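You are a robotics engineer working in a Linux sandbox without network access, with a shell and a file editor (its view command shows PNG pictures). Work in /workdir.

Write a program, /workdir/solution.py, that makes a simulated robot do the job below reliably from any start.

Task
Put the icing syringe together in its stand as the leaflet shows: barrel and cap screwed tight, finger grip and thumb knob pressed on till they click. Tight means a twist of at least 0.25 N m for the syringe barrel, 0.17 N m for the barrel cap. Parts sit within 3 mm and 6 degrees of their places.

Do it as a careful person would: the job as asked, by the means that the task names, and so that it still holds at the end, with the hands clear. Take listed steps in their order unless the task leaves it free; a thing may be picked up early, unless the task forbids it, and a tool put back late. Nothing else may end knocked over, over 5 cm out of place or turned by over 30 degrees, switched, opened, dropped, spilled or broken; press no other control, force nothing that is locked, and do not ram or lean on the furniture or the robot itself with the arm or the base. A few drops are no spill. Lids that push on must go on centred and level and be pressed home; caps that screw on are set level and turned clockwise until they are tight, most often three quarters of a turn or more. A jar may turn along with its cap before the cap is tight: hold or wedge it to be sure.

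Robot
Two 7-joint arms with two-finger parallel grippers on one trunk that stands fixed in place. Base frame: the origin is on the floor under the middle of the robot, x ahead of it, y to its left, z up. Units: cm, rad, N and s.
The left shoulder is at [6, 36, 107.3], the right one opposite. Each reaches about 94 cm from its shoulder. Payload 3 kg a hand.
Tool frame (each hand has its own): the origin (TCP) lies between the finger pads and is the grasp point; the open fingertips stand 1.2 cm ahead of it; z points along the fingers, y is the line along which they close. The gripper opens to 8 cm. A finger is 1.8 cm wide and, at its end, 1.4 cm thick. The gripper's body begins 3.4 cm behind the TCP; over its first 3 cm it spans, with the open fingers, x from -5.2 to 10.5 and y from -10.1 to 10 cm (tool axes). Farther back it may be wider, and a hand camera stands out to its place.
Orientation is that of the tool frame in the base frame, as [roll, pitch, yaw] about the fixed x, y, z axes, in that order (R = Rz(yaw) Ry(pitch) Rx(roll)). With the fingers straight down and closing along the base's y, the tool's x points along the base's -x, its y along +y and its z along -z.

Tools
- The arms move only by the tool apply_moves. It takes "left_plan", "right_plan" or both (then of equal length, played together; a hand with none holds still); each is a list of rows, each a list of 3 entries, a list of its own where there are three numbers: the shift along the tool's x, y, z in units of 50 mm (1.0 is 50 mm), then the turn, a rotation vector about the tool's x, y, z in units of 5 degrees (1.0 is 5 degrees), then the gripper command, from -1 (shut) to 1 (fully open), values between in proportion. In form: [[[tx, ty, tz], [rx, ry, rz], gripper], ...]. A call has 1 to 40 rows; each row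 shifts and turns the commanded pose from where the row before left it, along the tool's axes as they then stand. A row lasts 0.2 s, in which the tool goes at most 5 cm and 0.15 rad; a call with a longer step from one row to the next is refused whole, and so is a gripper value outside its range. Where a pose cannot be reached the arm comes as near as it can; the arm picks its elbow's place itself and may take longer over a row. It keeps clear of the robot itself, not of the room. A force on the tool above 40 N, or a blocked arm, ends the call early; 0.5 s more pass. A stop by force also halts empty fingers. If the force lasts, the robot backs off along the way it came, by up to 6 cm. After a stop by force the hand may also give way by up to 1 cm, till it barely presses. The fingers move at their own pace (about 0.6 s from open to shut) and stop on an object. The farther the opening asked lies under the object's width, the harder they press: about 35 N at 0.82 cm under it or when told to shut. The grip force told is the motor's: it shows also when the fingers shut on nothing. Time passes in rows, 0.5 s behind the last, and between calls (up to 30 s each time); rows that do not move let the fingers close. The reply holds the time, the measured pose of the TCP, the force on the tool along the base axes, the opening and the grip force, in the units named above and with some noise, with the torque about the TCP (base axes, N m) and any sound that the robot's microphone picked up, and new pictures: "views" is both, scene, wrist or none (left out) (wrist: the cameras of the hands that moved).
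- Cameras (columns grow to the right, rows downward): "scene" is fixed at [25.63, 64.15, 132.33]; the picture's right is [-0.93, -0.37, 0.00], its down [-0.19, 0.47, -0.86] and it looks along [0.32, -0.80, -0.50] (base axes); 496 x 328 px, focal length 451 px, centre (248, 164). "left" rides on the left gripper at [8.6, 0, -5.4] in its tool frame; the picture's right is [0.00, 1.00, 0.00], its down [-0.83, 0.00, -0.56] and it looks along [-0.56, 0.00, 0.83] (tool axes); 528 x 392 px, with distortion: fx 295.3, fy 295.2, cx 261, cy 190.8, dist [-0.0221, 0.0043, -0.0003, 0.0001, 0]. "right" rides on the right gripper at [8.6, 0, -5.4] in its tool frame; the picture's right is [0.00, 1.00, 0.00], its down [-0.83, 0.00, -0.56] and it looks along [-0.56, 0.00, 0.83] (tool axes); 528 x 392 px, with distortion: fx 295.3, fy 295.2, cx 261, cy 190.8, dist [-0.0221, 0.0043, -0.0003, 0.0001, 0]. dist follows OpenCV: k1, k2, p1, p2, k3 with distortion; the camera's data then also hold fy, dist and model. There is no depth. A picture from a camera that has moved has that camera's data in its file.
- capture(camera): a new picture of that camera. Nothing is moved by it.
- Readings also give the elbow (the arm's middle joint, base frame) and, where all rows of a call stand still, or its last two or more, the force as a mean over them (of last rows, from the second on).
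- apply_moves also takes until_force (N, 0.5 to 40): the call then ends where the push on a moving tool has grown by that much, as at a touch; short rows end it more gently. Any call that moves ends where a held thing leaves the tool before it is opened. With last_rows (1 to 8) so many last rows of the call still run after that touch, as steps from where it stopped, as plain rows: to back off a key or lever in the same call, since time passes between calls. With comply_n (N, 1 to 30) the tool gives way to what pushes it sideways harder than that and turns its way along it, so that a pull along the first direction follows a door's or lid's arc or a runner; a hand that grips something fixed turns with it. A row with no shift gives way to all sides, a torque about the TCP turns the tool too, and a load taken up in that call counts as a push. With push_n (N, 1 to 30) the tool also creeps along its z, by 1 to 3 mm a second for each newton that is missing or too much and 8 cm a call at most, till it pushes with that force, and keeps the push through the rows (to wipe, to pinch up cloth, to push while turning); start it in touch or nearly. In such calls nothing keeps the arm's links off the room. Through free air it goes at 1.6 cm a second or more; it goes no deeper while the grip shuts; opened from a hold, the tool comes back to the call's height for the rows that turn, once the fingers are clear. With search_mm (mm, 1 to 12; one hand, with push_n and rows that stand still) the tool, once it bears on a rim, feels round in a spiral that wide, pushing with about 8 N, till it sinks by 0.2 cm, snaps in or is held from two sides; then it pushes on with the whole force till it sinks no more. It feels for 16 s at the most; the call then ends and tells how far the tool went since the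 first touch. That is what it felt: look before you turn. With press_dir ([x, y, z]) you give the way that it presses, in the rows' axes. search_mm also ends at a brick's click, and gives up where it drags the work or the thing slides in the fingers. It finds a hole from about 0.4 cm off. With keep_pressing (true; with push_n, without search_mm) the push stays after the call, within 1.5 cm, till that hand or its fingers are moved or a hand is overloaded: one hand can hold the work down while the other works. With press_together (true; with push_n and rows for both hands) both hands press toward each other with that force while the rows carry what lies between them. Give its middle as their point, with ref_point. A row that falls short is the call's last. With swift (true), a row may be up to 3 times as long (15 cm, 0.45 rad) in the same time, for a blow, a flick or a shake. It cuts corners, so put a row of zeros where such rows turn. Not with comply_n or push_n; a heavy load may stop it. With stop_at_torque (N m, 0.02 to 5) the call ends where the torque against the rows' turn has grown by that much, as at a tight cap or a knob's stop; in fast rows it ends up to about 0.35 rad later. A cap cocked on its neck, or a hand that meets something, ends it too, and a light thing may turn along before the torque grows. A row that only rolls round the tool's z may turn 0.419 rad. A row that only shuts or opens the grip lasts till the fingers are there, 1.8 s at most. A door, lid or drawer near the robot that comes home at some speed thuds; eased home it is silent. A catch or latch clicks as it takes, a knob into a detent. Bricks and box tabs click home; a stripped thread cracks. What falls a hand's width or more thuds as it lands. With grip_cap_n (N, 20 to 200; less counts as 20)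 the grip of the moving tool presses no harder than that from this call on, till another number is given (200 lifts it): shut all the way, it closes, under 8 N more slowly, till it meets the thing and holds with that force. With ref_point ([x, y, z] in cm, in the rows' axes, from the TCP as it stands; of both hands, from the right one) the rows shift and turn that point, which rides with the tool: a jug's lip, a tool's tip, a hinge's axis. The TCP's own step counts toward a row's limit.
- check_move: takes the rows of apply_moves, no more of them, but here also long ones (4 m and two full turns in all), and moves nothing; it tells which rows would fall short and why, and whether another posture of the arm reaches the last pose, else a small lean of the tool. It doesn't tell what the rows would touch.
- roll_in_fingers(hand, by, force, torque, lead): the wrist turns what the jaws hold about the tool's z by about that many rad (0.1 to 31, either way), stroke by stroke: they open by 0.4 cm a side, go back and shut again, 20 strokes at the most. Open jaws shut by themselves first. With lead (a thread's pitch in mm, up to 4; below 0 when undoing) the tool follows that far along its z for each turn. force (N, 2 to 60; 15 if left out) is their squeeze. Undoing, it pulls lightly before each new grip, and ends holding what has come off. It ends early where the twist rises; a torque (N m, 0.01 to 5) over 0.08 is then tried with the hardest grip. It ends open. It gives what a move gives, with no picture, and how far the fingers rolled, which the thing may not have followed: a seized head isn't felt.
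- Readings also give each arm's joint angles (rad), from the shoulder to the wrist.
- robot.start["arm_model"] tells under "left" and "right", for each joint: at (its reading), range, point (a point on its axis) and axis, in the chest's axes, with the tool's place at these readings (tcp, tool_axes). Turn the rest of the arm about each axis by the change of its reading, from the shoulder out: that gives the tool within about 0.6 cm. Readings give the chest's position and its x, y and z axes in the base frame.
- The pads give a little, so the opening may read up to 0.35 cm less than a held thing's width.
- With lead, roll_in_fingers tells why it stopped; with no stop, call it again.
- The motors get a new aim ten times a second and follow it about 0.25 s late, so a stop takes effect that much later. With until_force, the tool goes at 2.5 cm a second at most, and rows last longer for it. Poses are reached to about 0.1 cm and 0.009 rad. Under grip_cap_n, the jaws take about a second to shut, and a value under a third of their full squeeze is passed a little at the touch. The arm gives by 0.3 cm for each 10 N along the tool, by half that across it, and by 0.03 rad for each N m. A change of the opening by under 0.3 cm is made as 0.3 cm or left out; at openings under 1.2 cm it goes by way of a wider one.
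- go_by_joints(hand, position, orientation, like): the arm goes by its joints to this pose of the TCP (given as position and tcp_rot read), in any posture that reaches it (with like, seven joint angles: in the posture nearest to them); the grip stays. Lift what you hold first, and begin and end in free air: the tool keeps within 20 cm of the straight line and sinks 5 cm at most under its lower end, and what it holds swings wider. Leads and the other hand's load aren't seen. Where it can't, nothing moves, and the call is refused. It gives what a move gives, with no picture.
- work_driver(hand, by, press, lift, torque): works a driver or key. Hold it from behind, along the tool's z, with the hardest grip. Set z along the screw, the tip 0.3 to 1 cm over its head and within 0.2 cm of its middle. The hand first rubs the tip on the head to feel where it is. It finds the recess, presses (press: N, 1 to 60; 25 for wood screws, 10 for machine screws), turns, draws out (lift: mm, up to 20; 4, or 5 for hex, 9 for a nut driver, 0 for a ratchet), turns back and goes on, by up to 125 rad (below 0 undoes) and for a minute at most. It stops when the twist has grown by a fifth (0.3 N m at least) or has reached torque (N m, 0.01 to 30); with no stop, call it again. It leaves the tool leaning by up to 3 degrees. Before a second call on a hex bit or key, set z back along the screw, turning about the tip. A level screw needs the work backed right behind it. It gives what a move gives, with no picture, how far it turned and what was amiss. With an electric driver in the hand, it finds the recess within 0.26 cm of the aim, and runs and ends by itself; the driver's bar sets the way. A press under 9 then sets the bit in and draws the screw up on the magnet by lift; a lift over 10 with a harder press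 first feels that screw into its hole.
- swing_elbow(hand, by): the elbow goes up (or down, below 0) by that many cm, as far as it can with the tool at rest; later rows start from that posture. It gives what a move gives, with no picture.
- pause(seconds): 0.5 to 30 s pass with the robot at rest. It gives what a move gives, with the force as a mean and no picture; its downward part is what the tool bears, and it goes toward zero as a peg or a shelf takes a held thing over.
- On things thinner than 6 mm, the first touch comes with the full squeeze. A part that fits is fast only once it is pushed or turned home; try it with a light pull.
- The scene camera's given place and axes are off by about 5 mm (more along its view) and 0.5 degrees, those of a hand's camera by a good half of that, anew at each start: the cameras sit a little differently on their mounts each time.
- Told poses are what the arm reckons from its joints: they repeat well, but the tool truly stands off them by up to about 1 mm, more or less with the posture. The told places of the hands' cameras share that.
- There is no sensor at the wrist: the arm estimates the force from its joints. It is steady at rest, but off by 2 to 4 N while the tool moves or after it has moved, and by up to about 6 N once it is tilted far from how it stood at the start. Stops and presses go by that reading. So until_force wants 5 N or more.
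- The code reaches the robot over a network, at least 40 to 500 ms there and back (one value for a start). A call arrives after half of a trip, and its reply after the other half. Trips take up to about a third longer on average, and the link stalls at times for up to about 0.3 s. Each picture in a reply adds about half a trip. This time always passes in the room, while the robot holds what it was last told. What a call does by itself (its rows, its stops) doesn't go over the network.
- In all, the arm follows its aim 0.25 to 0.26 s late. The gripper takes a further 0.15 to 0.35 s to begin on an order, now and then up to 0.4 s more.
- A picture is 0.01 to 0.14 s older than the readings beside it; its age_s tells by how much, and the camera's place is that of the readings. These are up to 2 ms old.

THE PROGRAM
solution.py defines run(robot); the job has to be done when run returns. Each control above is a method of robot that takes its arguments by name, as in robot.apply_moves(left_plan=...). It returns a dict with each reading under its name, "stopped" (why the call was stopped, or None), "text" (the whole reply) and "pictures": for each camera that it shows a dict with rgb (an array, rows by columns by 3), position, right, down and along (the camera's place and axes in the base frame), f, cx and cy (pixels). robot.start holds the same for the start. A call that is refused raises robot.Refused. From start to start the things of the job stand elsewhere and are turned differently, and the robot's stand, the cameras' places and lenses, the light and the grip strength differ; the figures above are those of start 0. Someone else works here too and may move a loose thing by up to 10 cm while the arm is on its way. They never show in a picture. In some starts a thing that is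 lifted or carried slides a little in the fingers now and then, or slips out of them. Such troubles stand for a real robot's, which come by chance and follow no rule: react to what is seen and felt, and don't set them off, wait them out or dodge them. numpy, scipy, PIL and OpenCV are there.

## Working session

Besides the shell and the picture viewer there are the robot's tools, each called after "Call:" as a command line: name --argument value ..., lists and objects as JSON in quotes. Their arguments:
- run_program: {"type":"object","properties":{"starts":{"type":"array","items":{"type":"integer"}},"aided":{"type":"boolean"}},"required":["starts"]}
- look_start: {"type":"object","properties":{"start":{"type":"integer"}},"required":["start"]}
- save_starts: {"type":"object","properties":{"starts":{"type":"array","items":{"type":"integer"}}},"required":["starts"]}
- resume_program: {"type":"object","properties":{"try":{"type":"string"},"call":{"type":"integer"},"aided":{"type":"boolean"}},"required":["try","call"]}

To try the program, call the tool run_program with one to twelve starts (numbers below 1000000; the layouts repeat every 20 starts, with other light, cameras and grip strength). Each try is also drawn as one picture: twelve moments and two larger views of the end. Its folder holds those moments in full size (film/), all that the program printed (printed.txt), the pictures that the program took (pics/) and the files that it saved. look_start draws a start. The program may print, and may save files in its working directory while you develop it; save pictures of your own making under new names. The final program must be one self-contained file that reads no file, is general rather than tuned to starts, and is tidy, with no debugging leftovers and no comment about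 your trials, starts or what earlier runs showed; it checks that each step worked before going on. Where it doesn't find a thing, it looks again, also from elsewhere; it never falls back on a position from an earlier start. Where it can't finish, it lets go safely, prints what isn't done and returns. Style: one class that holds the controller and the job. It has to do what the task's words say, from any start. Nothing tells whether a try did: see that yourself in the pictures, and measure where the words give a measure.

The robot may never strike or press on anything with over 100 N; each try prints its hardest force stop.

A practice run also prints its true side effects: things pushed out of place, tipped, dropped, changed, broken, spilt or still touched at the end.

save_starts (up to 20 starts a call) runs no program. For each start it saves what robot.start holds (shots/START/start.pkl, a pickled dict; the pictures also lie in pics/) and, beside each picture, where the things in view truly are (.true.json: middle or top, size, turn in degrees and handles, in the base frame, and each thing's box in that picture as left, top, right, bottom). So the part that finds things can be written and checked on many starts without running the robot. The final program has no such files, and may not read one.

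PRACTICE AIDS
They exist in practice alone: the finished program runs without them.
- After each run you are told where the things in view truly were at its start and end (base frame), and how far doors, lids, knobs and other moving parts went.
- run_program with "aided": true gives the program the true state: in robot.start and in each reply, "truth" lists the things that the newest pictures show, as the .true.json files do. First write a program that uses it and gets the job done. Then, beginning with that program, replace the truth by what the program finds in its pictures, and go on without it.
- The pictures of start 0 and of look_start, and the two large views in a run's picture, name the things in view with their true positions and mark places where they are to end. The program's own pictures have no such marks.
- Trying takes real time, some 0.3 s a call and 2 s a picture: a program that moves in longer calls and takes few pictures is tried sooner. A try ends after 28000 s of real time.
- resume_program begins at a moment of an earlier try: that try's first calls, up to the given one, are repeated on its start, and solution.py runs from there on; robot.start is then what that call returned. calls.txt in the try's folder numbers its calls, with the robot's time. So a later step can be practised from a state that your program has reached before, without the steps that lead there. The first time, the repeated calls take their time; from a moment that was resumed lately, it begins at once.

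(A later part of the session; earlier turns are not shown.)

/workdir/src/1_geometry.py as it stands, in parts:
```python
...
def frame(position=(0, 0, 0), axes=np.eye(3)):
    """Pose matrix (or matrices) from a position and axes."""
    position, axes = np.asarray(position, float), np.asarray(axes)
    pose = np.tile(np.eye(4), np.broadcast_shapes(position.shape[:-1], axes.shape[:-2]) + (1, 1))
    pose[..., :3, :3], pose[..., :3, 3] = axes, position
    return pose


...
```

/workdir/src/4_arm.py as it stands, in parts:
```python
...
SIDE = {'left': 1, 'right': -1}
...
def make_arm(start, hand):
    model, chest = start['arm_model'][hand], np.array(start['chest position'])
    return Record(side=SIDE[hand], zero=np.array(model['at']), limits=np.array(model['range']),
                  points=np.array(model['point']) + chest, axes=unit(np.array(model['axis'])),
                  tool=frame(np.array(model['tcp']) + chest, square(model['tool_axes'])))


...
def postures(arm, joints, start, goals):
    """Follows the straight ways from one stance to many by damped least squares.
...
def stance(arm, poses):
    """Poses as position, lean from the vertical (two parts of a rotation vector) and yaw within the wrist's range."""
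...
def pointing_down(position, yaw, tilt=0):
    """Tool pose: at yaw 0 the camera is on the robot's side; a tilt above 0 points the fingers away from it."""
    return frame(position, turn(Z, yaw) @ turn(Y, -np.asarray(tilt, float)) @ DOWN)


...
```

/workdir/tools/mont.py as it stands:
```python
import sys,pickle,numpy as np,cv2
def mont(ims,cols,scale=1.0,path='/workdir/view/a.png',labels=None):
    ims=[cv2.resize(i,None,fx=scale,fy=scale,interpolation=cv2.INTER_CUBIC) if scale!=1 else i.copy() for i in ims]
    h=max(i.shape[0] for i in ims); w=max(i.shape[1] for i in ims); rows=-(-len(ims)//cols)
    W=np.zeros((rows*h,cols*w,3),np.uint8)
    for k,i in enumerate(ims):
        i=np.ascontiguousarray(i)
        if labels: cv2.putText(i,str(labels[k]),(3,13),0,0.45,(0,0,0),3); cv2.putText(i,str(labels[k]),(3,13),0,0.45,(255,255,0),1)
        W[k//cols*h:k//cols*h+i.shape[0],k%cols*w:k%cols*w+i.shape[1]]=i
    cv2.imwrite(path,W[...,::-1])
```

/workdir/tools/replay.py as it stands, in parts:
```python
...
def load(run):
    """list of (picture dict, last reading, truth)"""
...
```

```bash
cd /workdir && cat src/3_finding.py; cat tools/build.sh; cat tools/ov.sh; cat dev/drop.py; ls dev tools
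```

```text
# ---------------------------------------------------------------- finding things

SCALE_LINES = 2.5 + 1.1 * np.arange(6)
SHAPES = {name: shape(solids, 1.2 if name == 'leaflet' else 0.45) for name, solids in SOLIDS.items()}
# For each thing: its colour, the turn after which it looks the same, and the tilts at which it can rest.
LOOKS = {
    'stand': ('pale', 60, (0,)), 'ring': ('red', 60, (0, 180, 90)), 'cap': ('red', 0, (0, 180, 142, 90)),
    'knob': ('red', 0, (0, 180, 90)), 'seal': ('blue', 0, (0,)), 'barrel': ('pale', 0, (90, 0)),
    'plunger': ('pale', 0, (0, 95)), 'grip': ('pale', 180, (0, 82)), 'nozzle': ('pale', 0, (0, 64, 113, 180)),
}
# In the fingers the clear barrel is near enough for its scale lines to show.
HELD_SHAPES = {**SHAPES, 'barrel': shape(SOLIDS['barrel'] + [
    lathe([(1.8, z - 0.04), (1.91, z - 0.04), (1.91, z + 0.04), (1.8, z + 0.04)]) for z in SCALE_LINES])}
# How far a thing may be off from where it is thought to be: three shifts and three turns.
RESTING = (1, 1, 0.05, 0.05, 0.05, 20)
TUMBLED = (1, 1, 0.3, 6, 6, 20)
ADRIFT = (1, 1, 1, 15, 15, 15)
GRIPPED = (0.2, 0.02, 0.2, 0.3, 3, 0.3)


def make_thing(name, pose, slack=RESTING, model=None):
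    return Record(name=name, shape=model or SHAPES[name], pose=pose, slack=slack, match=1, shown=0)


def middle_of(thing):
    return apply(thing.pose, thing.shape.middle)


def lies(thing):
    return abs(thing.pose[2, 2]) < 0.5


def difference(thing, pose):
    """How far a thing's middle has shifted from where it is in this pose, and by how many degrees it has turned."""
    swing = np.linalg.norm(log(pose[:3, :3].T @ thing.pose[:3, :3]))
    return middle_of(thing) - apply(pose, thing.shape.middle), np.degrees(swing)


def pinned(thing):
    """A thing that stands on one of its ends, set exactly on the table and held there in a fit."""
    axis = thing.pose[:3, 2]
    axes = exp(np.cross(axis, np.sign(axis[2]) * Z)) @ thing.pose[:3, :3]
    pose = frame((*thing.pose[:2, 3], TABLE - (thing.shape.skin @ axes[2]).min()), axes)
    return altered(thing, pose=pose, slack=(1, 1, 0.001, 0.001, 0.001, 20))


def lookalikes(colour, known):
    """The faces of those known things that may show this colour; of the stand, the foot counts as pale only."""
    alike = ['leaflet', 'stand'] + [name for name, looks in LOOKS.items() if looks[0] == colour]
    first_solid = {'stand': 0 if colour == 'pale' else 1}
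    return [apply(t.pose, faces(t.shape.solids[first_solid.get(t.name, 0):])) for t in known if t.name in alike]


def peaks(score, count, apart):
    """Cells of the highest scores, at least apart (cm) from each other."""
    score = score.copy()
    for _ in range(count):
        cell = np.unravel_index(score.argmax(), score.shape)
        yield cell
        score[np.linalg.norm(CELLS - CELLS[cell], axis=-1) < apart] = -9


def best_of(scores):
    scores = np.array(scores)
    return scores.max(0), scores.argmax(0)


def ranked(guesses, views, known, shown):
    """Fits the likelier guesses to the views and returns them, the best first. A guess's score runs from 0 to 1, and is
    less where less than this share of it is shown."""
    guesses = sorted(guesses, key=lambda guess: -guess.weight * guess.match)
    for count, spreads in ((24, (4, 2.5)), (4, (3, 2, 1.5, 1, 0.8))):
        for guess in guesses[:count]:
            fit([guess], views, known, spreads)
            guess.score = guess.match * guess.weight * ramp(guess.shown, shown - 0.4, shown)
        guesses = sorted(guesses[:24], key=lambda guess: -guess.score)
    return guesses


def search_table(name, views, known, table, grounds, model):
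    """The likely poses of a thing that rests on the table, apart from the known things; the best first."""
    colour, period, rests = LOOKS[name]
    layer, guesses = colour_layers(views, colour, lookalikes(colour, known)), []
    for ground, tilt in product(grounds, rests):
        upright = tilt % 180 == 0
        for yaws in [range(0, period or 1, 15)] if upright else np.arange(0, 360, 15).reshape(4, -1):
            poses = []
            for yaw in yaws:
                axes = turn(Z, yaw) @ turn(X, tilt) @ turn(Z, 30 * (period == 60))
                poses.append(frame((*(-axes @ model.middle)[:2], ground - (model.skin @ axes[2]).min()), axes))
            fill, which = best_of([colour_match(layer, apply(pose, model.skin[::3]), ground) for pose in poses])
            fill[~table] = 0
            spins = (0, 20, 40) if period == 60 and upright else (0,)
            for cell, spin in product(peaks(fill, 5 if upright else 2, 3), spins):
                if fill[cell] > max(0.2, 0.5 * fill.max()):
                    pose = frame((*CELLS[cell], TABLE)) @ poses[which[cell]] @ frame(axes=turn(Z, spin))
                    guess = make_thing(name, pose, RESTING if tilt % 90 == 0 else TUMBLED, model)
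                    guess.weight = np.sqrt(fill[cell]) * (1 if tilt == rests[0] else 0.9)
                    guesses.append(guess)
    return ranked(guesses, views, known, 0.75)


def search_stand(name, views, known, seat, reach):
    """The likeliest pose of a part that is on the stand: in its seat, or caught up to reach above it, maybe askew."""
    colour, period, _ = LOOKS[name]
    images, model, guesses = [colour_map(view, colour) for view in views], SHAPES[name], []
    leans = [np.eye(3)] + [turn(turn(Z, yaw)[0], tilt) for tilt in (12, 28) for yaw in range(0, 360, 60)]
    for lift, lean, spin in product(np.arange(0, reach, 0.5), leans, range(0, period or 1, 20)):
        pose = seat @ frame(model.middle + lift * Z, lean @ turn(Z, spin)) @ frame(-model.middle)
        guesses.append(make_thing(name, pose, TUMBLED))
    for guess in guesses:
        points = apply(guess.pose, model.skin[::len(model.skin) // 60])
        shares = np.concatenate([sample(image, project(view, points)[None])[0][in_sight(points, view, known)]
                                 for view, image in zip(views, images)])
        guess.weight = 0.9 * np.sqrt(shares.sum() / max(len(shares), 8))
        fit([guess], views, known, ())
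    return ranked(guesses, views, known, 0.5)[0]


def colour_patches(thing, views, known, chance):
    """For the views that show a thing best: the map of its colour, some such pixels round it, and the px per cm."""
    middle, colour, patches = middle_of(thing), LOOKS[thing.name][0], []
    points, screens = apply(thing.pose, thing.shape.skin[::20]), lookalikes(colour, known)
    for view in sorted(views, key=lambda view: -in_sight(points, view, known).mean())[:4]:
        image, scale = colour_map(view, colour), view.focus[0] / np.linalg.norm(middle - view.pose[:3, 3])
        pixels = np.argwhere(image * open_pixels(view, screens) > 0.5)[:, ::-1]
        pixels = pixels[np.linalg.norm(pixels - project(view, middle), axis=1) < (thing.shape.radius + 1.2) * scale]
        if len(pixels) > 20:
            pixels = np.float32(chance.permutation(pixels)[:30])
            patches.append(Record(view=view, image=image, pixels=pixels, scale=scale))
    return patches


def coverage(clouds, patches):
    """For each cloud of points: how far it keeps within the patches of colour, and fills them."""
    cover = np.zeros(len(clouds))
    for patch in patches:
        pixels = np.float32(project(patch.view, clouds))
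        gaps = np.sqrt([((pixels - pixel) ** 2).sum(-1).min(1) for pixel in patch.pixels]) / patch.scale
        cover += sample(patch.image, pixels).mean(1) * ramp(-gaps, -0.7, -0.3).mean(0) / len(patches)
    return cover


def search_round(thing, views, known):
    """The likeliest pose near a doubtful one, at any tilt: a dropped part may lean on its neighbours.
    Random poses are varied till they cover the thing's colour in the pictures, and the best are fitted to the edges."""
    model, chance = thing.shape, np.random.default_rng(0)
    points = np.float32(chance.permutation(model.skin)[:120] - model.middle)
    patches = colour_patches(thing, views, known, chance)
    middles, axes = np.tile(middle_of(thing) + 0.5 * Z, (1200, 1)), Rotation.random(1200, chance).as_matrix()
    rounds = (1, 0.8, 0, 60), (20, 0.4, 0.25, 40), (20, 0.25, 0.15, 30), (20, 0.15, 0.08, 24)
    for copies, shift, swing, kept in rounds:
        middles, axes = middles.repeat(copies, 0), axes.repeat(copies, 0)
        middles, axes = chance.normal(middles, shift), exp(chance.normal(0, swing, middles.shape)) @ axes
        middles[:, 2] = np.maximum(middles[:, 2], TABLE - (axes[:, 2] @ points.T).min(1))
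        cover = coverage(points @ axes.swapaxes(1, 2) + middles[:, None], patches)
        best = np.arange(0, len(cover), copies) + cover.reshape(-1, copies).argmax(1)
        best = best[np.argsort(-cover[best])[:kept]]
        middles, axes, cover = middles[best], axes[best], cover[best]
    guesses = [make_thing(thing.name, pose, ADRIFT, model) for pose in frame(middles, axes) @ frame(-model.middle)]
    for guess, share in zip(guesses, cover):
        guess.weight = 0.85 * np.sqrt(share)
    return ranked(guesses, views, known, 0.5)[0]


def wood_cells(views, height=0):
    """For each cell: whether a view shows bare wood through it at this height, and whether any shows it at all."""
    layers = [colour_layers([view], 'wood', ())(height) for view in views]
    return np.max([share for share, _ in layers], 0), np.max([count for _, count in layers], 0) > 0.9


def table_top(wood):
    """The cells of the table: the hull of the largest stretch of wood."""
    _, labels, sizes, _ = cv2.connectedComponentsWithStats(cv2.erode((wood > 0.7).astype(np.uint8), np.ones((3, 3))))
    stretch = (labels == 1 + sizes[1:, cv2.CC_STAT_AREA].argmax()).astype(np.uint8)
    return cv2.fillConvexPoly(stretch, cv2.convexHull(cv2.findNonZero(stretch)), 1) > 0


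def find_leaflets(views, wood, seen):
    """The leaflets that stand in a row at the back of the table: no wood under them, wood before and beside them."""
    offsets = np.stack(np.meshgrid(*[np.arange(-52, 53) * CELL] * 2, indexing='ij'), -1)
    yaws, evidence, scores = np.arange(-114, -65, 2), np.float32((2 * wood - 1) * seen), []
    for yaw in yaws:
        along, back = np.moveaxis(offsets @ turn(Z, yaw)[:2, :2], -1, 0)
        inside = np.float32((abs(along) < 20.8) & (back > -7) & (back < 5))
        border = (abs(along) < 24) & (back > -9.25) & ((back < -5.25) | (abs(along) > 18) & (back < 0))
        contrast = cv2.filter2D(evidence, -1, border * (1 - 2 * inside), borderType=cv2.BORDER_CONSTANT)
        scores.append((contrast - cv2.filter2D(wood, -1, inside, borderType=cv2.BORDER_CONSTANT)) / border.sum())
    score, which = best_of(scores)
    score[abs(CELLS[..., 0] - CELLS[next(peaks(score, 1, 0))][0]) > 8] = 0
    slack = (0.5, 0.5, 0.02, 0.1, 0.1, 2)
    leaflets = [make_thing('leaflet', frame((*CELLS[cell], TABLE), turn(Z, yaws[which[cell]])), slack)
                for cell in peaks(score, 2, 42) if score[cell] > 0.1]
    if leaflets:
        outlines = [altered(v, smooth=np.uint8(np.dstack([200 * colour_map(v, 'wood')] * 3)), grain=15) for v in views]
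        fit(leaflets, outlines, spreads=(8, 6, 4, 3, 2, 1.5, 1))
    return leaflets


def find_holder(seal, views, known):
    """The wooden block on whose peg the seal lies."""
    poses = frame((*seal.pose[:2, 3], TABLE), turn(Z, range(0, 360, 10))) @ frame(HOLDER_PEG * X)
    trials = [make_thing('holder', pose, (0.3, 0.3, 0.04, 0.3, 0.3, 5)) for pose in poses]
    for trial in trials:
        fit([trial], views, known, (3, 1.5))
    return max(trials, key=lambda trial: trial.match)


def slid_home(barrel, views, known):
    """The best fit of a lying barrel, whose threaded ends match the model at several places along its axis."""
    trials = [altered(barrel, pose=barrel.pose @ frame(shift * Z)) for shift in (0, -0.3, 0.3, -0.6, 0.6)]
    for trial in trials:
        fit([trial], views, known, (2, 1.5, 1, 0.8))
    return max(trials, key=lambda trial: trial.match)


def barrel_upside(barrel, views, known):
    """Above 0 where the barrel's model has its top at the right end: the red scale lies nearer to the top."""
    heights, screens, vote = np.arange(1.4, 8.61, 0.05), [apply(t.pose, t.shape.faces) for t in known], 0
    lines = np.cos(2 * np.pi * (heights - SCALE_LINES[0]) / 1.1) * (abs(heights - SCALE_LINES.mean()) < 3.3)
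    for view in views:
        facing = heading(apply(np.linalg.inv(barrel.pose), view.pose[:3, 3]))
        wall = 1.9 * (turn(Z, facing + np.arange(-40, 41, 5)) @ X)[:, None] + np.outer(heights, Z)
        pixels = project(view, apply(barrel.pose, wall))
        if sample(open_pixels(view, screens), pixels).mean() > 0.95:
            profile = sample(chroma(view)[..., 0], pixels).mean(0)
            vote += (profile - cv2.blur(profile[None], (22, 1))[0]) @ (lines - lines[::-1])
    return vote
# sh tools/build.sh [dev]
cd /workdir; cat src/[1-9]_*.py > solution.py; if [ "$1" = dev ]; then cat dev/wrap.py $2 >> solution.py; fi; python -c "import ast;ast.parse(open('solution.py').read())"; wc -l solution.py
cd /workdir; for r in runs/$1_*; do echo == $r; grep -e '!!' -e CRASH -e END -e shove -e '> find' -e 'press_with' $r/log.txt | cut -c1-150; cat $r/printed.txt; done; python tools/moved.py "$1_*"; python tools/tw.py $(cd runs; ls -d $1_*) | grep -v '^$' | sed 's/\[F[0-9]*\]//g'

# ---- practice only: lets parts go on purpose in one of their first moves
import os as _os,re as _re
_seed=int(_re.search(r'start(\d+)',_os.getcwd())[1]); _rng=np.random.default_rng(_seed)
_todo={n:int(_rng.choice(4,p=(.35,.3,.2,.15))) for n in PARTS if _rng.random()<0.7}; _move=SyringeJob.move
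def _m(job,poses):
    n=job.load and job.load.name
    if n not in _todo or n in job.seated: return _move(job,poses)
    if _todo[n]: _todo[n]-=1; return _move(job,poses)
    del _todo[n]; k=int(_rng.integers(0,max(1,min(len(poses),20)-1))); rows=job.rows(poses[:k+3]); rows+=job.rolls(0,2)
    for r in rows[k:]: r[2]=(job.load.width+.7)/4-1
    _p('DROP',n,k,len(poses),_r(job.tool()[:3,3]),_r(poses[k,:3,3])); job.send(rows); raise RuntimeError('dropped')
SyringeJob.move=_m
dev:
base0.py
drop.py
geo0.py
kin0.py
vis0.py
wrap.py
x1.py
x2.py
x3.py
x4.py
x5.py
x6.py

tools:
bench.py
build.sh
calib0.py
cam0.py
data.py
ed.py
handshape.py
lg.sh
measure.py
mk.sh
mont.py
moved.py
ov.sh
regress.py
replay.py
rp.py
shots.py
tr.py
truth.py
tw.py
worlds.py
```

```bash
cd /workdir && cat dev/wrap.py && tail -80 runs/031_start46/log.txt | cut -c1-200 && cat tools/replay.py
```

```text
# ======== development only: logging ========
import time as _time, pickle as _pickle, traceback as _tb, sys as _sys
_log=open('log.txt','w'); _depth=[0]; _rec=open('replies.pkl','wb')
_NAME={'stand':'syringe stand','ring':'nozzle ring','nozzle':'star nozzle','seal':'silicone seal','barrel':'syringe barrel','plunger':'syringe plunger','cap':'barrel cap','grip':'finger grip','knob':'thumb knob','holder':'nozzle holder'}
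def _p(*a): print(' '*_depth[0]+' '.join(str(x) for x in a),file=_log,flush=True)
def _r(v,n=2): return np.round(np.array(v,float),n).tolist()
class _Robot:
    def __init__(s,r): s.r=r; s.start=r.start; s.Refused=r.Refused; s.truth={}; s.n=0; s.pics=0; s.t=0; s.keep(r.start)
    def keep(s,rep):
        for t in rep.get('truth') or []: s.truth[t['name']]=t
        s.t=rep.get('time',s.t)
        _pickle.dump({k:({c:{a:b for a,b in p.items() if a!='rgb'} for c,p in v.items()} if k=='pictures' else v) for k,v in rep.items()},_rec); _rec.flush()
    def __getattr__(s,name):
        def call(**k):
            s.n+=1
            try: rep=getattr(s.r,name)(**k)
            except s.Refused as e: _p('REFUSED',name,e); _pickle.dump(str(e),_rec); raise
            s.keep(rep)
            if name=='capture': s.pics+=1; _p('#%d picture %d'%(s.n,s.pics))
            elif name=='check_move':
                if 'fall short' in rep['text']: _p('#%d check'%s.n,rep['text'][rep['text'].find('('):][:120].replace('\n',' '))
            elif name=='apply_moves':
                h='left' if 'left_plan' in k else 'right'; o={a:b for a,b in k.items() if 'plan' not in a and a!='press_dir'}
                heard=[l for l in rep['text'].split('\n') if l.startswith('heard') or 'search' in l.lower()]
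                if o or rep['stopped'] or heard: _p('#%d t%.0f'%(s.n,rep['time']),o,rep[h+'_position'],'F',rep[h+'_wrist_force'],'op',rep[h+'_opening'],rep[h+'_gripper_force'],(rep['stopped'] or '').replace('the force on the tool changed by as much as was asked; the commanded pose now li','touch~').split('~')[0][:120],heard or '')
            return rep
        return call
def _desc(job,t):
    o='%s at %s tilt %.1f yaw %.1f m %.2f sh %.2f'%(t.name,_r(middle_of(t)),angle(t.pose[:3,2],Z),heading(t.pose[:3,0]),t.match,t.shown)
    tr=job.robot.truth.get(_NAME.get(t.name))
    if tr: o+=' | true %s t%d y%d'%(tr['centre'],tr['tilt'],tr['yaw'])
    return o
def _wrap(name):
    f=getattr(SyringeJob,name)
    def g(job,*a,**k):
        args=[x for x in a if isinstance(x,(str,int,float))]; t0=_time.process_time()
        loud=name in('survey','mount','pick','insert','set_down','screw_barrel','screw_cap','tighten_cap','find','draw_back','press_with_tips','confirm','reach_over','inspect')
        if loud: _p('>',name,*args,'t%.0f cpu%.0f #%d'%(job.robot.t,t0,job.robot.n),job.hand); _depth[0]+=1
        old=job.load.hold if job.load else None
        try: out=f(job,*a,**k)
        except Exception as e:
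            if not getattr(e,'told',0):
                e.told=1; _p('!!',name,repr(e))
                if not isinstance(e,RuntimeError): _p(_tb.format_exc())
            raise
        finally:
            if loud: _depth[0]-=1
        dt='(%.1fs)'%(_time.process_time()-t0)
        if name in('track','search'): _p(name,out,_desc(job,job.things[a[0]]) if a[0] in job.things else a[0],dt)
        elif name=='plan_shove': _p('shove',out.hand,_r(out.shift),'drags',out.drags,'op',out.opening,'cost %.1f'%out.cost,dt)
        elif name=='plan_grasp' and out: _p('plan',out.hand,'kind',out.kind,'slant %.0f'%out.slant,'op %.1f'%out.opening,'cost %.1f'%out.cost,'rest',out.rest,dt)
        elif name=='check_hold':
            d=job.load.hold@np.linalg.inv(old); m=SHAPES[job.load.name].middle
            _p('hold change',_r(apply(job.load.hold,m)-apply(old,m)),_r(np.degrees(log(d[:3,:3])),1),'m0 %.2f max %.2f'%(_last[-20],max(_last[-20:])),_desc(job,make_thing(job.load.name,job.tool()@job.load.hold)))
        elif name=='is_home':
            if a[0].name in job.carried and 'stand' in job.things: _p('is_home',out,_r(difference(a[0],job.seat_pose(a[0].name,0))[0]),_desc(job,a[0]))
        elif name in('twist','rod_tip','height_over_seat'): _p(name,_r(out),job.turned if name=='twist' else '')
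        elif name=='survey':
            for h,c in job.cameras.items(): _p(h,_r(c.mount[:3,3]),_r(np.degrees(log(c.mount[:3,:3]))))
        elif name=='assemble':
            tr=job.robot.truth.get(_NAME[a[0]]); _p('mounted',a[0],tr and (tr['centre'],tr['tilt'],tr['foot_top_z']))
        return out
    setattr(SyringeJob,name,g)
_last=[]; _fit=fit
def fit(things,*a,**k):
    _fit(things,*a,**k); _last.append(things[0].match)
for _n in [n for n in vars(SyringeJob) if n[0]!='_' and callable(getattr(SyringeJob,n))]: _wrap(_n)
_run=run
def run(robot):
    r=_Robot(robot)
    try: _run(r)
    except Exception as e: print('CRASH',repr(e)); _p('CRASH',_tb.format_exc())
    _p('END t%.0f cpu%.0f pics %d'%(r.t,_time.process_time(),r.pics))
  search False stand at [52.74, -4.06, 85.19] tilt 0.2 yaw 81.2 m 0.39 sh 1.00 | true [52.7, -4.1, 77.2] t0 y-95 (1.5s)
  track True stand at [52.74, -4.06, 85.19] tilt 0.2 yaw 81.2 m 0.39 sh 1.00 | true [52.7, -4.1, 77.2] t0 y-95 (1.6s)
  rod_tip [52.63, -4.13] 
  #496 t878 {'until_force': 6} [52.72, -4.27, 95.78] F [0.4, 0.2, 3.8] op 1.89 31.7 stopped in row 12 (left hand): touch 
  height_over_seat 3.13 
  #497 t896 {'push_n': 10, 'search_mm': 3} [53.04, -4.3, 95.72] F [-2.2, -0.1, 8.0] op 1.89 31.8  
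  height_over_seat 3.07 
  #498 t897 {'until_force': 6} [53.08, -4.3, 95.73] F [0.9, -0.6, 2.2] op 1.89 33.0 stopped in row 2 (left hand): touch 
  height_over_seat 3.08 
  !! insert RuntimeError('the cap did not go in')
> draw_back t897 cpu87 #498 left
> mount cap t898 cpu87 #499 left
 > insert cap t898 cpu87 #499 left
  #502 picture 96
  #505 picture 97
  hold change [0.0, 0.0, 0.0] [0.0, -0.0, 0.0] m0 0.31 max 0.35 cap at [52.79, -4.08, 106.02] tilt 0.2 yaw -114.4 m 1.00 sh 0.00 | true [52.7, -4.1, 106.2] t9 y148
  search False stand at [52.69, -4.03, 85.21] tilt 0.2 yaw 82.8 m 0.36 sh 1.00 | true [52.7, -4.1, 77.2] t0 y-95 (1.1s)
  track True stand at [52.69, -4.03, 85.21] tilt 0.2 yaw 82.8 m 0.36 sh 1.00 | true [52.7, -4.1, 77.2] t0 y-95 (1.3s)
  rod_tip [52.6, -3.97] 
  #507 t911 {'until_force': 6} [52.89, -4.08, 95.76] F [1.0, -0.2, 2.8] op 1.89 32.1 stopped in row 13 (left hand): touch 
  height_over_seat 3.11 
  #508 t928 {'push_n': 10, 'search_mm': 3} [53.0, -4.19, 95.73] F [0.8, 1.1, 8.9] op 1.89 31.9  
  height_over_seat 3.08 
  #509 t929 {'until_force': 6} [53.07, -4.23, 95.73] F [0.4, 1.0, 3.1] op 1.89 31.8 stopped in row 2 (left hand): touch 
  height_over_seat 3.08 
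  !! insert RuntimeError('the cap did not go in')
> draw_back t929 cpu89 #509 left
> mount cap t930 cpu89 #510 left
 > insert cap t930 cpu89 #510 left
  #513 picture 98
  #516 picture 99
  hold change [0.0, 0.0, 0.0] [0.0, -0.0, 0.0] m0 0.34 max 0.34 cap at [52.71, -4.07, 100.12] tilt 0.5 yaw -82.5 m 1.00 sh 0.00 | true [52.7, -4.1, 100.3] t8 y-179
  search False stand at [52.64, -4.15, 85.21] tilt 0.3 yaw 85.0 m 0.43 sh 0.87 | true [52.7, -4.1, 77.2] t0 y-95 (1.1s)
  track True stand at [52.64, -4.15, 85.21] tilt 0.3 yaw 85.0 m 0.43 sh 0.87 | true [52.7, -4.1, 77.2] t0 y-95 (1.2s)
  rod_tip [52.77, -4.09] 
  #518 t940 {'until_force': 6} [52.95, -4.08, 95.75] F [0.3, -1.2, 2.4] op 1.89 32.1 stopped in row 12 (left hand): touch 
  height_over_seat 3.1 
  #519 t957 {'push_n': 10, 'search_mm': 3} [53.13, -3.93, 95.7] F [-0.6, -0.8, 9.8] op 1.89 32.3  
  height_over_seat 3.05 
  #520 t958 {'until_force': 6} [53.17, -3.89, 95.71] F [0.3, -1.2, 2.8] op 1.89 31.6 stopped in row 2 (left hand): touch 
  height_over_seat 3.06 
  !! insert RuntimeError('the cap did not go in')
!! attempt RuntimeError(RuntimeError('the cap did not go in'))
> set_down 0 t958 cpu91 #520 left
 !! set_down RuntimeError('there is no place to set the cap down')
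> draw_back t958 cpu91 #520 left
> set_down 0 t960 cpu91 #521 left
 !! set_down RuntimeError('there is no place to set the cap down')
> draw_back t960 cpu91 #521 left
> set_down 0 t961 cpu91 #522 left
 !! set_down RuntimeError('there is no place to set the cap down')
> draw_back t961 cpu91 #522 left
> set_down 0 t962 cpu91 #523 left
 !! set_down RuntimeError('there is no place to set the cap down')
> draw_back t962 cpu91 #523 left
> set_down 0 t964 cpu91 #524 left
 !! set_down RuntimeError('there is no place to set the cap down')
> draw_back t964 cpu91 #524 left
> set_down 0 t965 cpu91 #525 left
 !! set_down RuntimeError('there is no place to set the cap down')
> draw_back t965 cpu91 #525 left
> set_down 0 t966 cpu91 #526 left
 !! set_down RuntimeError('there is no place to set the cap down')
> draw_back t966 cpu92 #526 left
> set_down 0 t967 cpu92 #527 left
 !! set_down RuntimeError('there is no place to set the cap down')
> draw_back t967 cpu92 #527 left
> set_down 0 t968 cpu92 #528 left
 !! set_down RuntimeError('there is no place to set the cap down')
> draw_back t968 cpu92 #528 left
> set_down 0 t969 cpu92 #529 left
 !! set_down RuntimeError('there is no place to set the cap down')
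> draw_back t969 cpu92 #529 left
> set_down 0 t970 cpu92 #530 left
 !! set_down RuntimeError('there is no place to set the cap down')
> draw_back t970 cpu92 #530 left
> set_down 0 t971 cpu92 #531 left
 !! set_down RuntimeError('there is no place to set the cap down')
!! attempt RuntimeError(RuntimeError('there is no place to set the cap down'))
END t971 cpu92 pics 99
import sys,pickle,glob,re; sys.path[:0]=['/workdir/tools']
exec(''.join(open(f).read() for f in sorted(glob.glob('/workdir/src/[1-9]_*.py'))))
from mont import mont
def load(run):
    """list of (picture dict, last reading, truth)"""
    d=glob.glob('/workdir/runs/'+run)[0]; f=open(d+'/replies.pkl','rb'); out=[None]; files=sorted(glob.glob(d+'/pics/*.png')); files=[x for x in files if not x.split('/')[-1].startswith('000')]
    rd=None; first=True
    while True:
        try: r=pickle.load(f)
        except EOFError: break
        if isinstance(r,str): continue
        if 'left_position' in r: rd=r
        if r.get('pictures') and not first:
            for c,p in r['pictures'].items():
                p['rgb']=cv2.imread(files[len(out)-1])[...,::-1].copy(); out.append(Record(pic=p,cam=c,rd=rd,truth={t['name']:t for t in r.get('truth') or []}))
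        first=False
    cams={h:Record(mount=np.eye(4),wood=None) for h in SIDE}
    for l in open(d+'/log.txt'):
        m=re.match(r'(left|right) (\[.*?\]) (\[.*?\])',l)
        if m: cams[m[1]].mount=frame(eval(m[2]),exp(np.radians(eval(m[3]))))
    V=[None]
    for s in out[1:]:
        h=s.cam; v=make_view(s.pic,cams[h],s.rd[h+'_opening'],frame(s.rd[h+'_position'],Rotation.from_euler('xyz',s.rd[h+'_tcp_rot']).as_matrix())); v.truth=s.truth; v.hand=h; V.append(v)
    for h,c in cams.items(): c.wood=wood_chroma([v for v in V[1:9] if v.hand==h] or V[1:3])
    return V
def draw(v,things,crop=None,scale=2):
    im=cv2.resize(v.rgb,None,fx=scale,fy=scale,interpolation=cv2.INTER_CUBIC)
    for t in things:
        i,_=outline(t,v,())
        for p in project(v,apply(t.pose,t.shape.at[i])): cv2.circle(im,tuple(((p+.5)*scale-.5).round().astype(int)),1,(0,255,0),-1)
    return im if crop is None else im[crop[1]*scale:crop[3]*scale,crop[0]*scale:crop[2]*scale]
```

```bash
cd /workdir && grep -n -e '!!' -e DROP -e 'plan ' -e '> find' -e check runs/031_start47/log.txt | cut -c1-200 | head -70; python - <<'E'
import pickle,glob,numpy as np
for f in sorted(glob.glob('/workdir/shots/*/start.pkl'),key=lambda s:int(s.split('/')[-2])):
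    s=pickle.load(open(f,'rb')); print(f.split('/')[-2], s['pictures']['scene']['position'], s['chest position'], s['left_position'], s['right_position'])
E
```

```text
32:  plan right kind 0 slant 0 op 6.2 cost 1.2 rest None (0.2s)
55:  plan right kind 0 slant 81 op 3.0 cost 5.3 rest 64 (0.8s)
68:  plan right kind 0 slant 75 op 3.3 cost 0.7 rest None (0.2s)
94:  plan left kind 0 slant 0 op 5.2 cost 3.3 rest None (0.1s)
100:  DROP seal 1 3 [52.02, 29.29, 79.41] [52.02, 29.29, 80.91]
101:  !! send RuntimeError('the seal slipped out of the fingers')
104: > find seal t269 cpu43 #142 left
111:  plan left kind 0 slant 0 op 5.2 cost 3.1 rest None (0.1s)
135:  plan left kind 0 slant 75 op 5.1 cost 0.7 rest 0 (1.0s)
149:  plan left kind 0 slant 0 op 5.1 cost 0.0 rest None (0.4s)
205:  plan right kind 0 slant 0 op 2.2 cost 0.3 rest None (0.3s)
211:  DROP plunger 1 3 [37.41, 7.48, 85.67] [37.41, 7.48, 87.17]
212:  !! send RuntimeError('the plunger slipped out of the fingers')
215: > find plunger t552 cpu60 #301 right
222:  plan right kind 0 slant 0 op 2.2 cost 0.3 rest None (0.3s)
245:  plan right kind 0 slant 0 op 3.2 cost 0.1 rest None (0.2s)
301:  plan right kind 0 slant 0 op 4.2 cost 1.6 rest None (0.1s)
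307:  DROP grip 1 3 [39.28, 30.99, 75.78] [39.28, 30.99, 77.28]
308:  !! send RuntimeError('the grip slipped out of the fingers')
311: > find grip t792 cpu68 #441 right
313:  #445 check (row 3: the arm would meet the other arm; short by 0.4 cm and 0.105 rad; no clear posture reaches the last pose from her
314:  #446 check (row 2: the arm would meet the other arm; short by 0.3 cm and 0.105 rad; no clear posture reaches the last pose from her
315:  #447 check (row 4: the arm is stretched; short by 0.2 cm and 0.105 rad; no clear posture reaches the last pose from here; it does w
316:  #448 check (row 3: the arm would meet the other arm; short by 0.4 cm and 0.105 rad; no clear posture reaches the last pose from her
317:  #449 check (row 2: the arm would meet the other arm; short by 0.3 cm and 0.105 rad; no clear posture reaches the last pose from her
318:  #450 check (row 4: the arm is stretched; short by 0.1 cm and 0.052 rad; no clear posture reaches the last pose from here; it does w
319:  !! travel RuntimeError('there is no clear way for the arm')
322: > find grip t801 cpu68 #451 right
323:  !! move RuntimeError('the arm did not get where it was sent')
326: > find grip t806 cpu68 #454 right
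329:  #461 check (row 1: the arm would meet the other arm; short by 0.5 cm and 0.087 rad; no clear posture reaches the last pose from her
330:  #462 check (row 2: the arm would meet the other arm; short by 0.5 cm and 0.105 rad; no clear posture reaches the last pose from her
331:  #463 check (row 1: the arm would meet the other arm; short by 3.6 cm and 0.017 rad; no clear posture reaches the last pose from her
332:  #464 check (row 1: the arm would meet the other arm; short by 0.5 cm and 0.087 rad; no clear posture reaches the last pose from her
333:  #465 check (row 2: the arm would meet the other arm; short by 0.5 cm and 0.105 rad; no clear posture reaches the last pose from her
334:  #466 check (row 1: the arm would meet the other arm; short by 3.6 cm and 0.017 rad; no clear posture reaches the last pose from her
335:  !! travel RuntimeError('there is no clear way for the arm')
338: > find grip t819 cpu68 #467 right
345:  plan left kind 0 slant 0 op 4.2 cost 4.3 rest None (0.1s)
346:  !! cheapest RuntimeError('there is no room for the hand')
351:  plan left kind 0 slant 0 op 4.2 cost 5.1 rest None (0.1s)
352:  !! cheapest RuntimeError('there is no room for the hand')
357:  plan right kind 0 slant 0 op 4.2 cost 3.7 rest None (0.1s)
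380:  plan right kind 0 slant 0 op 4.0 cost 0.6 rest None (0.1s)
0 [ 25.63  64.15 132.33] [-0.01, -0.0, 107.31] [40.57, 6.17, 109.55] [49.42, -29.19, 105.82]
1 [  5.44  56.8  135.17] [-0.02, -0.01, 107.33] [62.68, 22.21, 99.45] [62.59, -28.87, 105.83]
2 [ 11.47  15.81 169.25] [-0.01, -0.01, 107.29] [54.86, 33.84, 105.49] [40.68, -5.49, 106.61]
3 [  7.3  -12.12 172.74] [0.0, 0.0, 107.3] [65.98, 18.8, 103.84] [53.08, -32.75, 104.95]
4 [ 28.83  64.37 137.59] [0.02, -0.02, 107.3] [60.41, 17.93, 108.16] [48.34, -24.44, 105.74]
5 [ 29.74  -8.09 165.01] [-0.01, 0.0, 107.29] [63.52, 14.29, 102.0] [45.82, -30.65, 108.65]
6 [ 22.1   60.39 139.45] [-0.01, 0.0, 107.3] [59.57, 10.43, 107.77] [52.93, -39.71, 104.0]
7 [  3.84 102.11 154.59] [-0.0, -0.02, 107.29] [50.09, 30.33, 105.38] [53.79, -15.96, 101.18]
8 [  9.85  -0.49 169.2 ] [-0.0, -0.01, 107.28] [64.06, 11.22, 104.51] [45.54, -27.22, 99.66]
9 [ 14.45 -10.51 171.14] [0.0, -0.01, 107.31] [52.34, 18.12, 109.18] [54.23, -25.88, 103.25]
10 [ 16.61 -75.88 175.56] [0.0, 0.02, 107.31] [58.8, 23.96, 99.05] [65.32, -24.32, 109.4]
11 [ 24.01  66.77 131.63] [-0.0, -0.0, 107.3] [63.85, 23.59, 105.04] [47.06, -23.67, 101.59]
12 [ 22.33  71.31 135.69] [0.01, -0.01, 107.29] [58.62, 34.64, 106.23] [54.02, -12.94, 98.9]
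13 [  7.25  80.23 165.84] [0.02, -0.0, 107.3] [53.56, 14.25, 108.61] [47.64, -37.49, 107.58]
14 [  2.23  67.99 143.57] [-0.01, -0.01, 107.3] [52.12, 38.27, 105.16] [63.69, -20.31, 103.7]
15 [  0.53  26.34 160.09] [-0.01, 0.0, 107.31] [56.0, 18.78, 108.35] [55.93, -37.09, 106.38]
16 [ 17.86  71.12 137.88] [0.0, 0.01, 107.3] [56.91, 24.58, 109.5] [49.64, -19.42, 106.57]
17 [ -1.79  63.71 144.17] [-0.0, -0.01, 107.32] [50.91, 35.58, 105.35] [59.92, -21.91, 100.25]
18 [ 22.28  56.19 138.04] [-0.0, 0.0, 107.3] [67.17, 14.31, 102.74] [46.15, -32.45, 99.22]
19 [ -2.38 -69.72 131.2 ] [-0.02, 0.0, 107.31] [48.36, 3.81, 102.64] [47.85, -41.65, 108.38]
```

```bash
cd /workdir && python - <<'E'
import pickle,glob,numpy as np,cv2
ims=[]
for k in range(20):
    s=pickle.load(open(f'/workdir/shots/{k}/start.pkl','rb')); im=s['pictures']['scene']['rgb'][...,::-1].copy(); im=cv2.resize(im,(400,265)); cv2.putText(im,str(k),(5,25),0,0.8,(0,255,0),2); ims.append(im)
cv2.imwrite('/tmp/m.png',np.vstack([np.hstack(ims[i:i+4]) for i in range(0,20,4)]))
E
```

```text
(no output)
```

View /tmp/m.png

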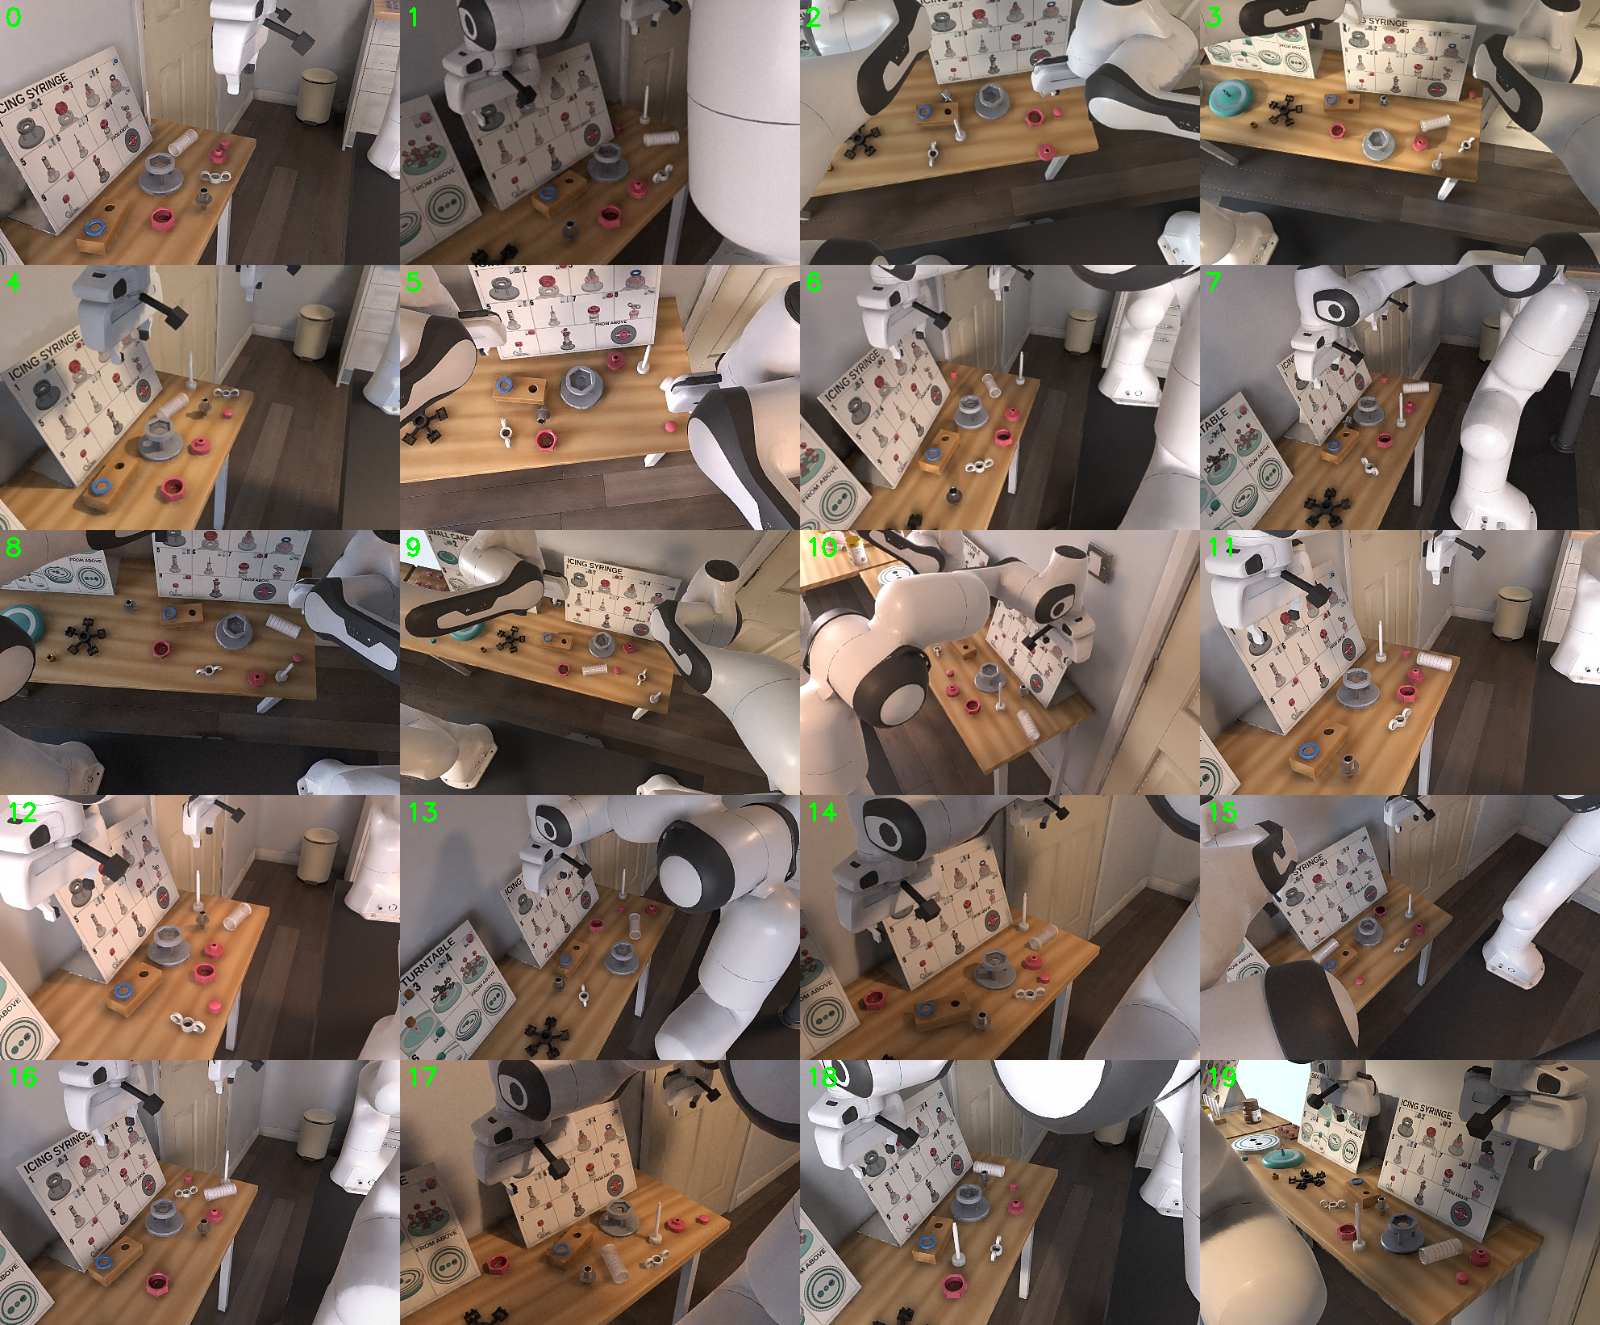

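```bash
cd /workdir && cat tools/ed.py; python - <<'E'
import glob,pickle
exec(''.join(open(f).read() for f in sorted(glob.glob('/workdir/src/[1-9]_*.py'))))
s=pickle.load(open('shots/0/start.pkl','rb'))
for hand in SIDE:
    arm=make_arm(s,hand); side=SIDE[hand]
    T=frame(s[hand+'_position'],Rotation.from_euler('xyz',s[hand+'_tcp_rot']).as_matrix())
    for p,yaw in [((36,44,108),-40),((34,58,108),-20),((32,62,108),-20),((32,62,108),0),((32,64,108),-40),((36,62,108),-20)]:
        g=pointing_down((p[0],p[1]*side,p[2]),yaw*side)
        j,m,l=postures(arm,s[hand+'_joint angles'],stance(arm,T),stance(arm,g[None]))
        print(hand,p,yaw,np.round(j[0],2),np.round(m,4),np.round(np.minimum(j-arm.limits[:,0],arm.limits[:,1]-j)[0],2))
E
```

```text
G,V,F,A,J,W=['/workdir/'+x for x in('src/1_geometry.py','src/2_vision.py','src/3_finding.py','src/4_arm.py','src/5_job.py','dev/wrap.py')]
def sub(f,a,b,n=1):
    s=open(f).read(); assert s.count(a)>=1,(f,a); assert n==0 or s.count(a)==1,('many',f,a); open(f,'w').write(s.replace(a,b))
def between(f,a,b,new):
    s=open(f).read(); i=s.index(a); j=s.index(b,i+1); open(f,'w').write(s[:i]+new+s[j:])
left (36, 44, 108) -40 [ 0.31 -0.89 -0.5   2.72 -0.4   1.27 -0.59] [0.] [2.55 0.84 2.36 0.32 2.46 1.84 2.67]
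left (34, 58, 108) -20 [ 0.15 -0.81 -0.71  2.6  -0.52  1.26 -0.56] [0.] [2.71 0.92 2.16 0.44 2.34 1.84 2.64]
left (32, 62, 108) -20 [ 0.13 -0.83 -0.79  2.56 -0.58  1.28 -0.63] [0.] [2.73 0.9  2.07 0.47 2.29 1.84 2.71]
left (32, 62, 108) 0 [ 0.06 -0.78 -0.74  2.57 -0.52  1.25 -0.33] [0.] [2.8  0.95 2.13 0.47 2.34 1.83 2.41]
left (32, 64, 108) -40 [ 0.21 -0.85 -0.88  2.52 -0.64  1.31 -0.97] [0.] [2.66 0.88 1.99 0.52 2.22 1.81 2.67]
left (36, 62, 108) -20 [ 0.17 -0.68 -0.78  2.5  -0.49  1.21 -0.65] [0.] [2.69 1.05 2.08 0.54 2.37 1.78 2.72]
right (36, 44, 108) -40 [ 0.02 -0.81 -0.25  2.74 -0.19  1.2  -0.78] [0.] [2.84 0.92 2.61 0.3  2.67 1.78 2.86]
right (34, 58, 108) -20 [-0.19 -0.67 -0.43  2.62 -0.28  1.16 -0.77] [0.] [2.67 1.06 2.44 0.42 2.58 1.74 2.84]
right (32, 62, 108) -20 [-0.23 -0.65 -0.5   2.59 -0.32  1.16 -0.86] [0.] [2.63 1.08 2.36 0.45 2.54 1.74 2.79]
right (32, 62, 108) 0 [-0.29 -0.63 -0.45  2.59 -0.28  1.15 -0.54] [0.] [2.57 1.1  2.42 0.44 2.58 1.72 2.62]
right (32, 64, 108) -40 [-0.17 -0.63 -0.59  2.55 -0.36  1.16 -1.21] [0.] [2.69 1.1  2.28 0.49 2.5  1.74 2.44]
right (36, 62, 108) -20 [-0.19 -0.53 -0.48  2.52 -0.26  1.12 -0.84] [0.] [2.67 1.2  2.39 0.52 2.6  1.7  2.8 ]
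```

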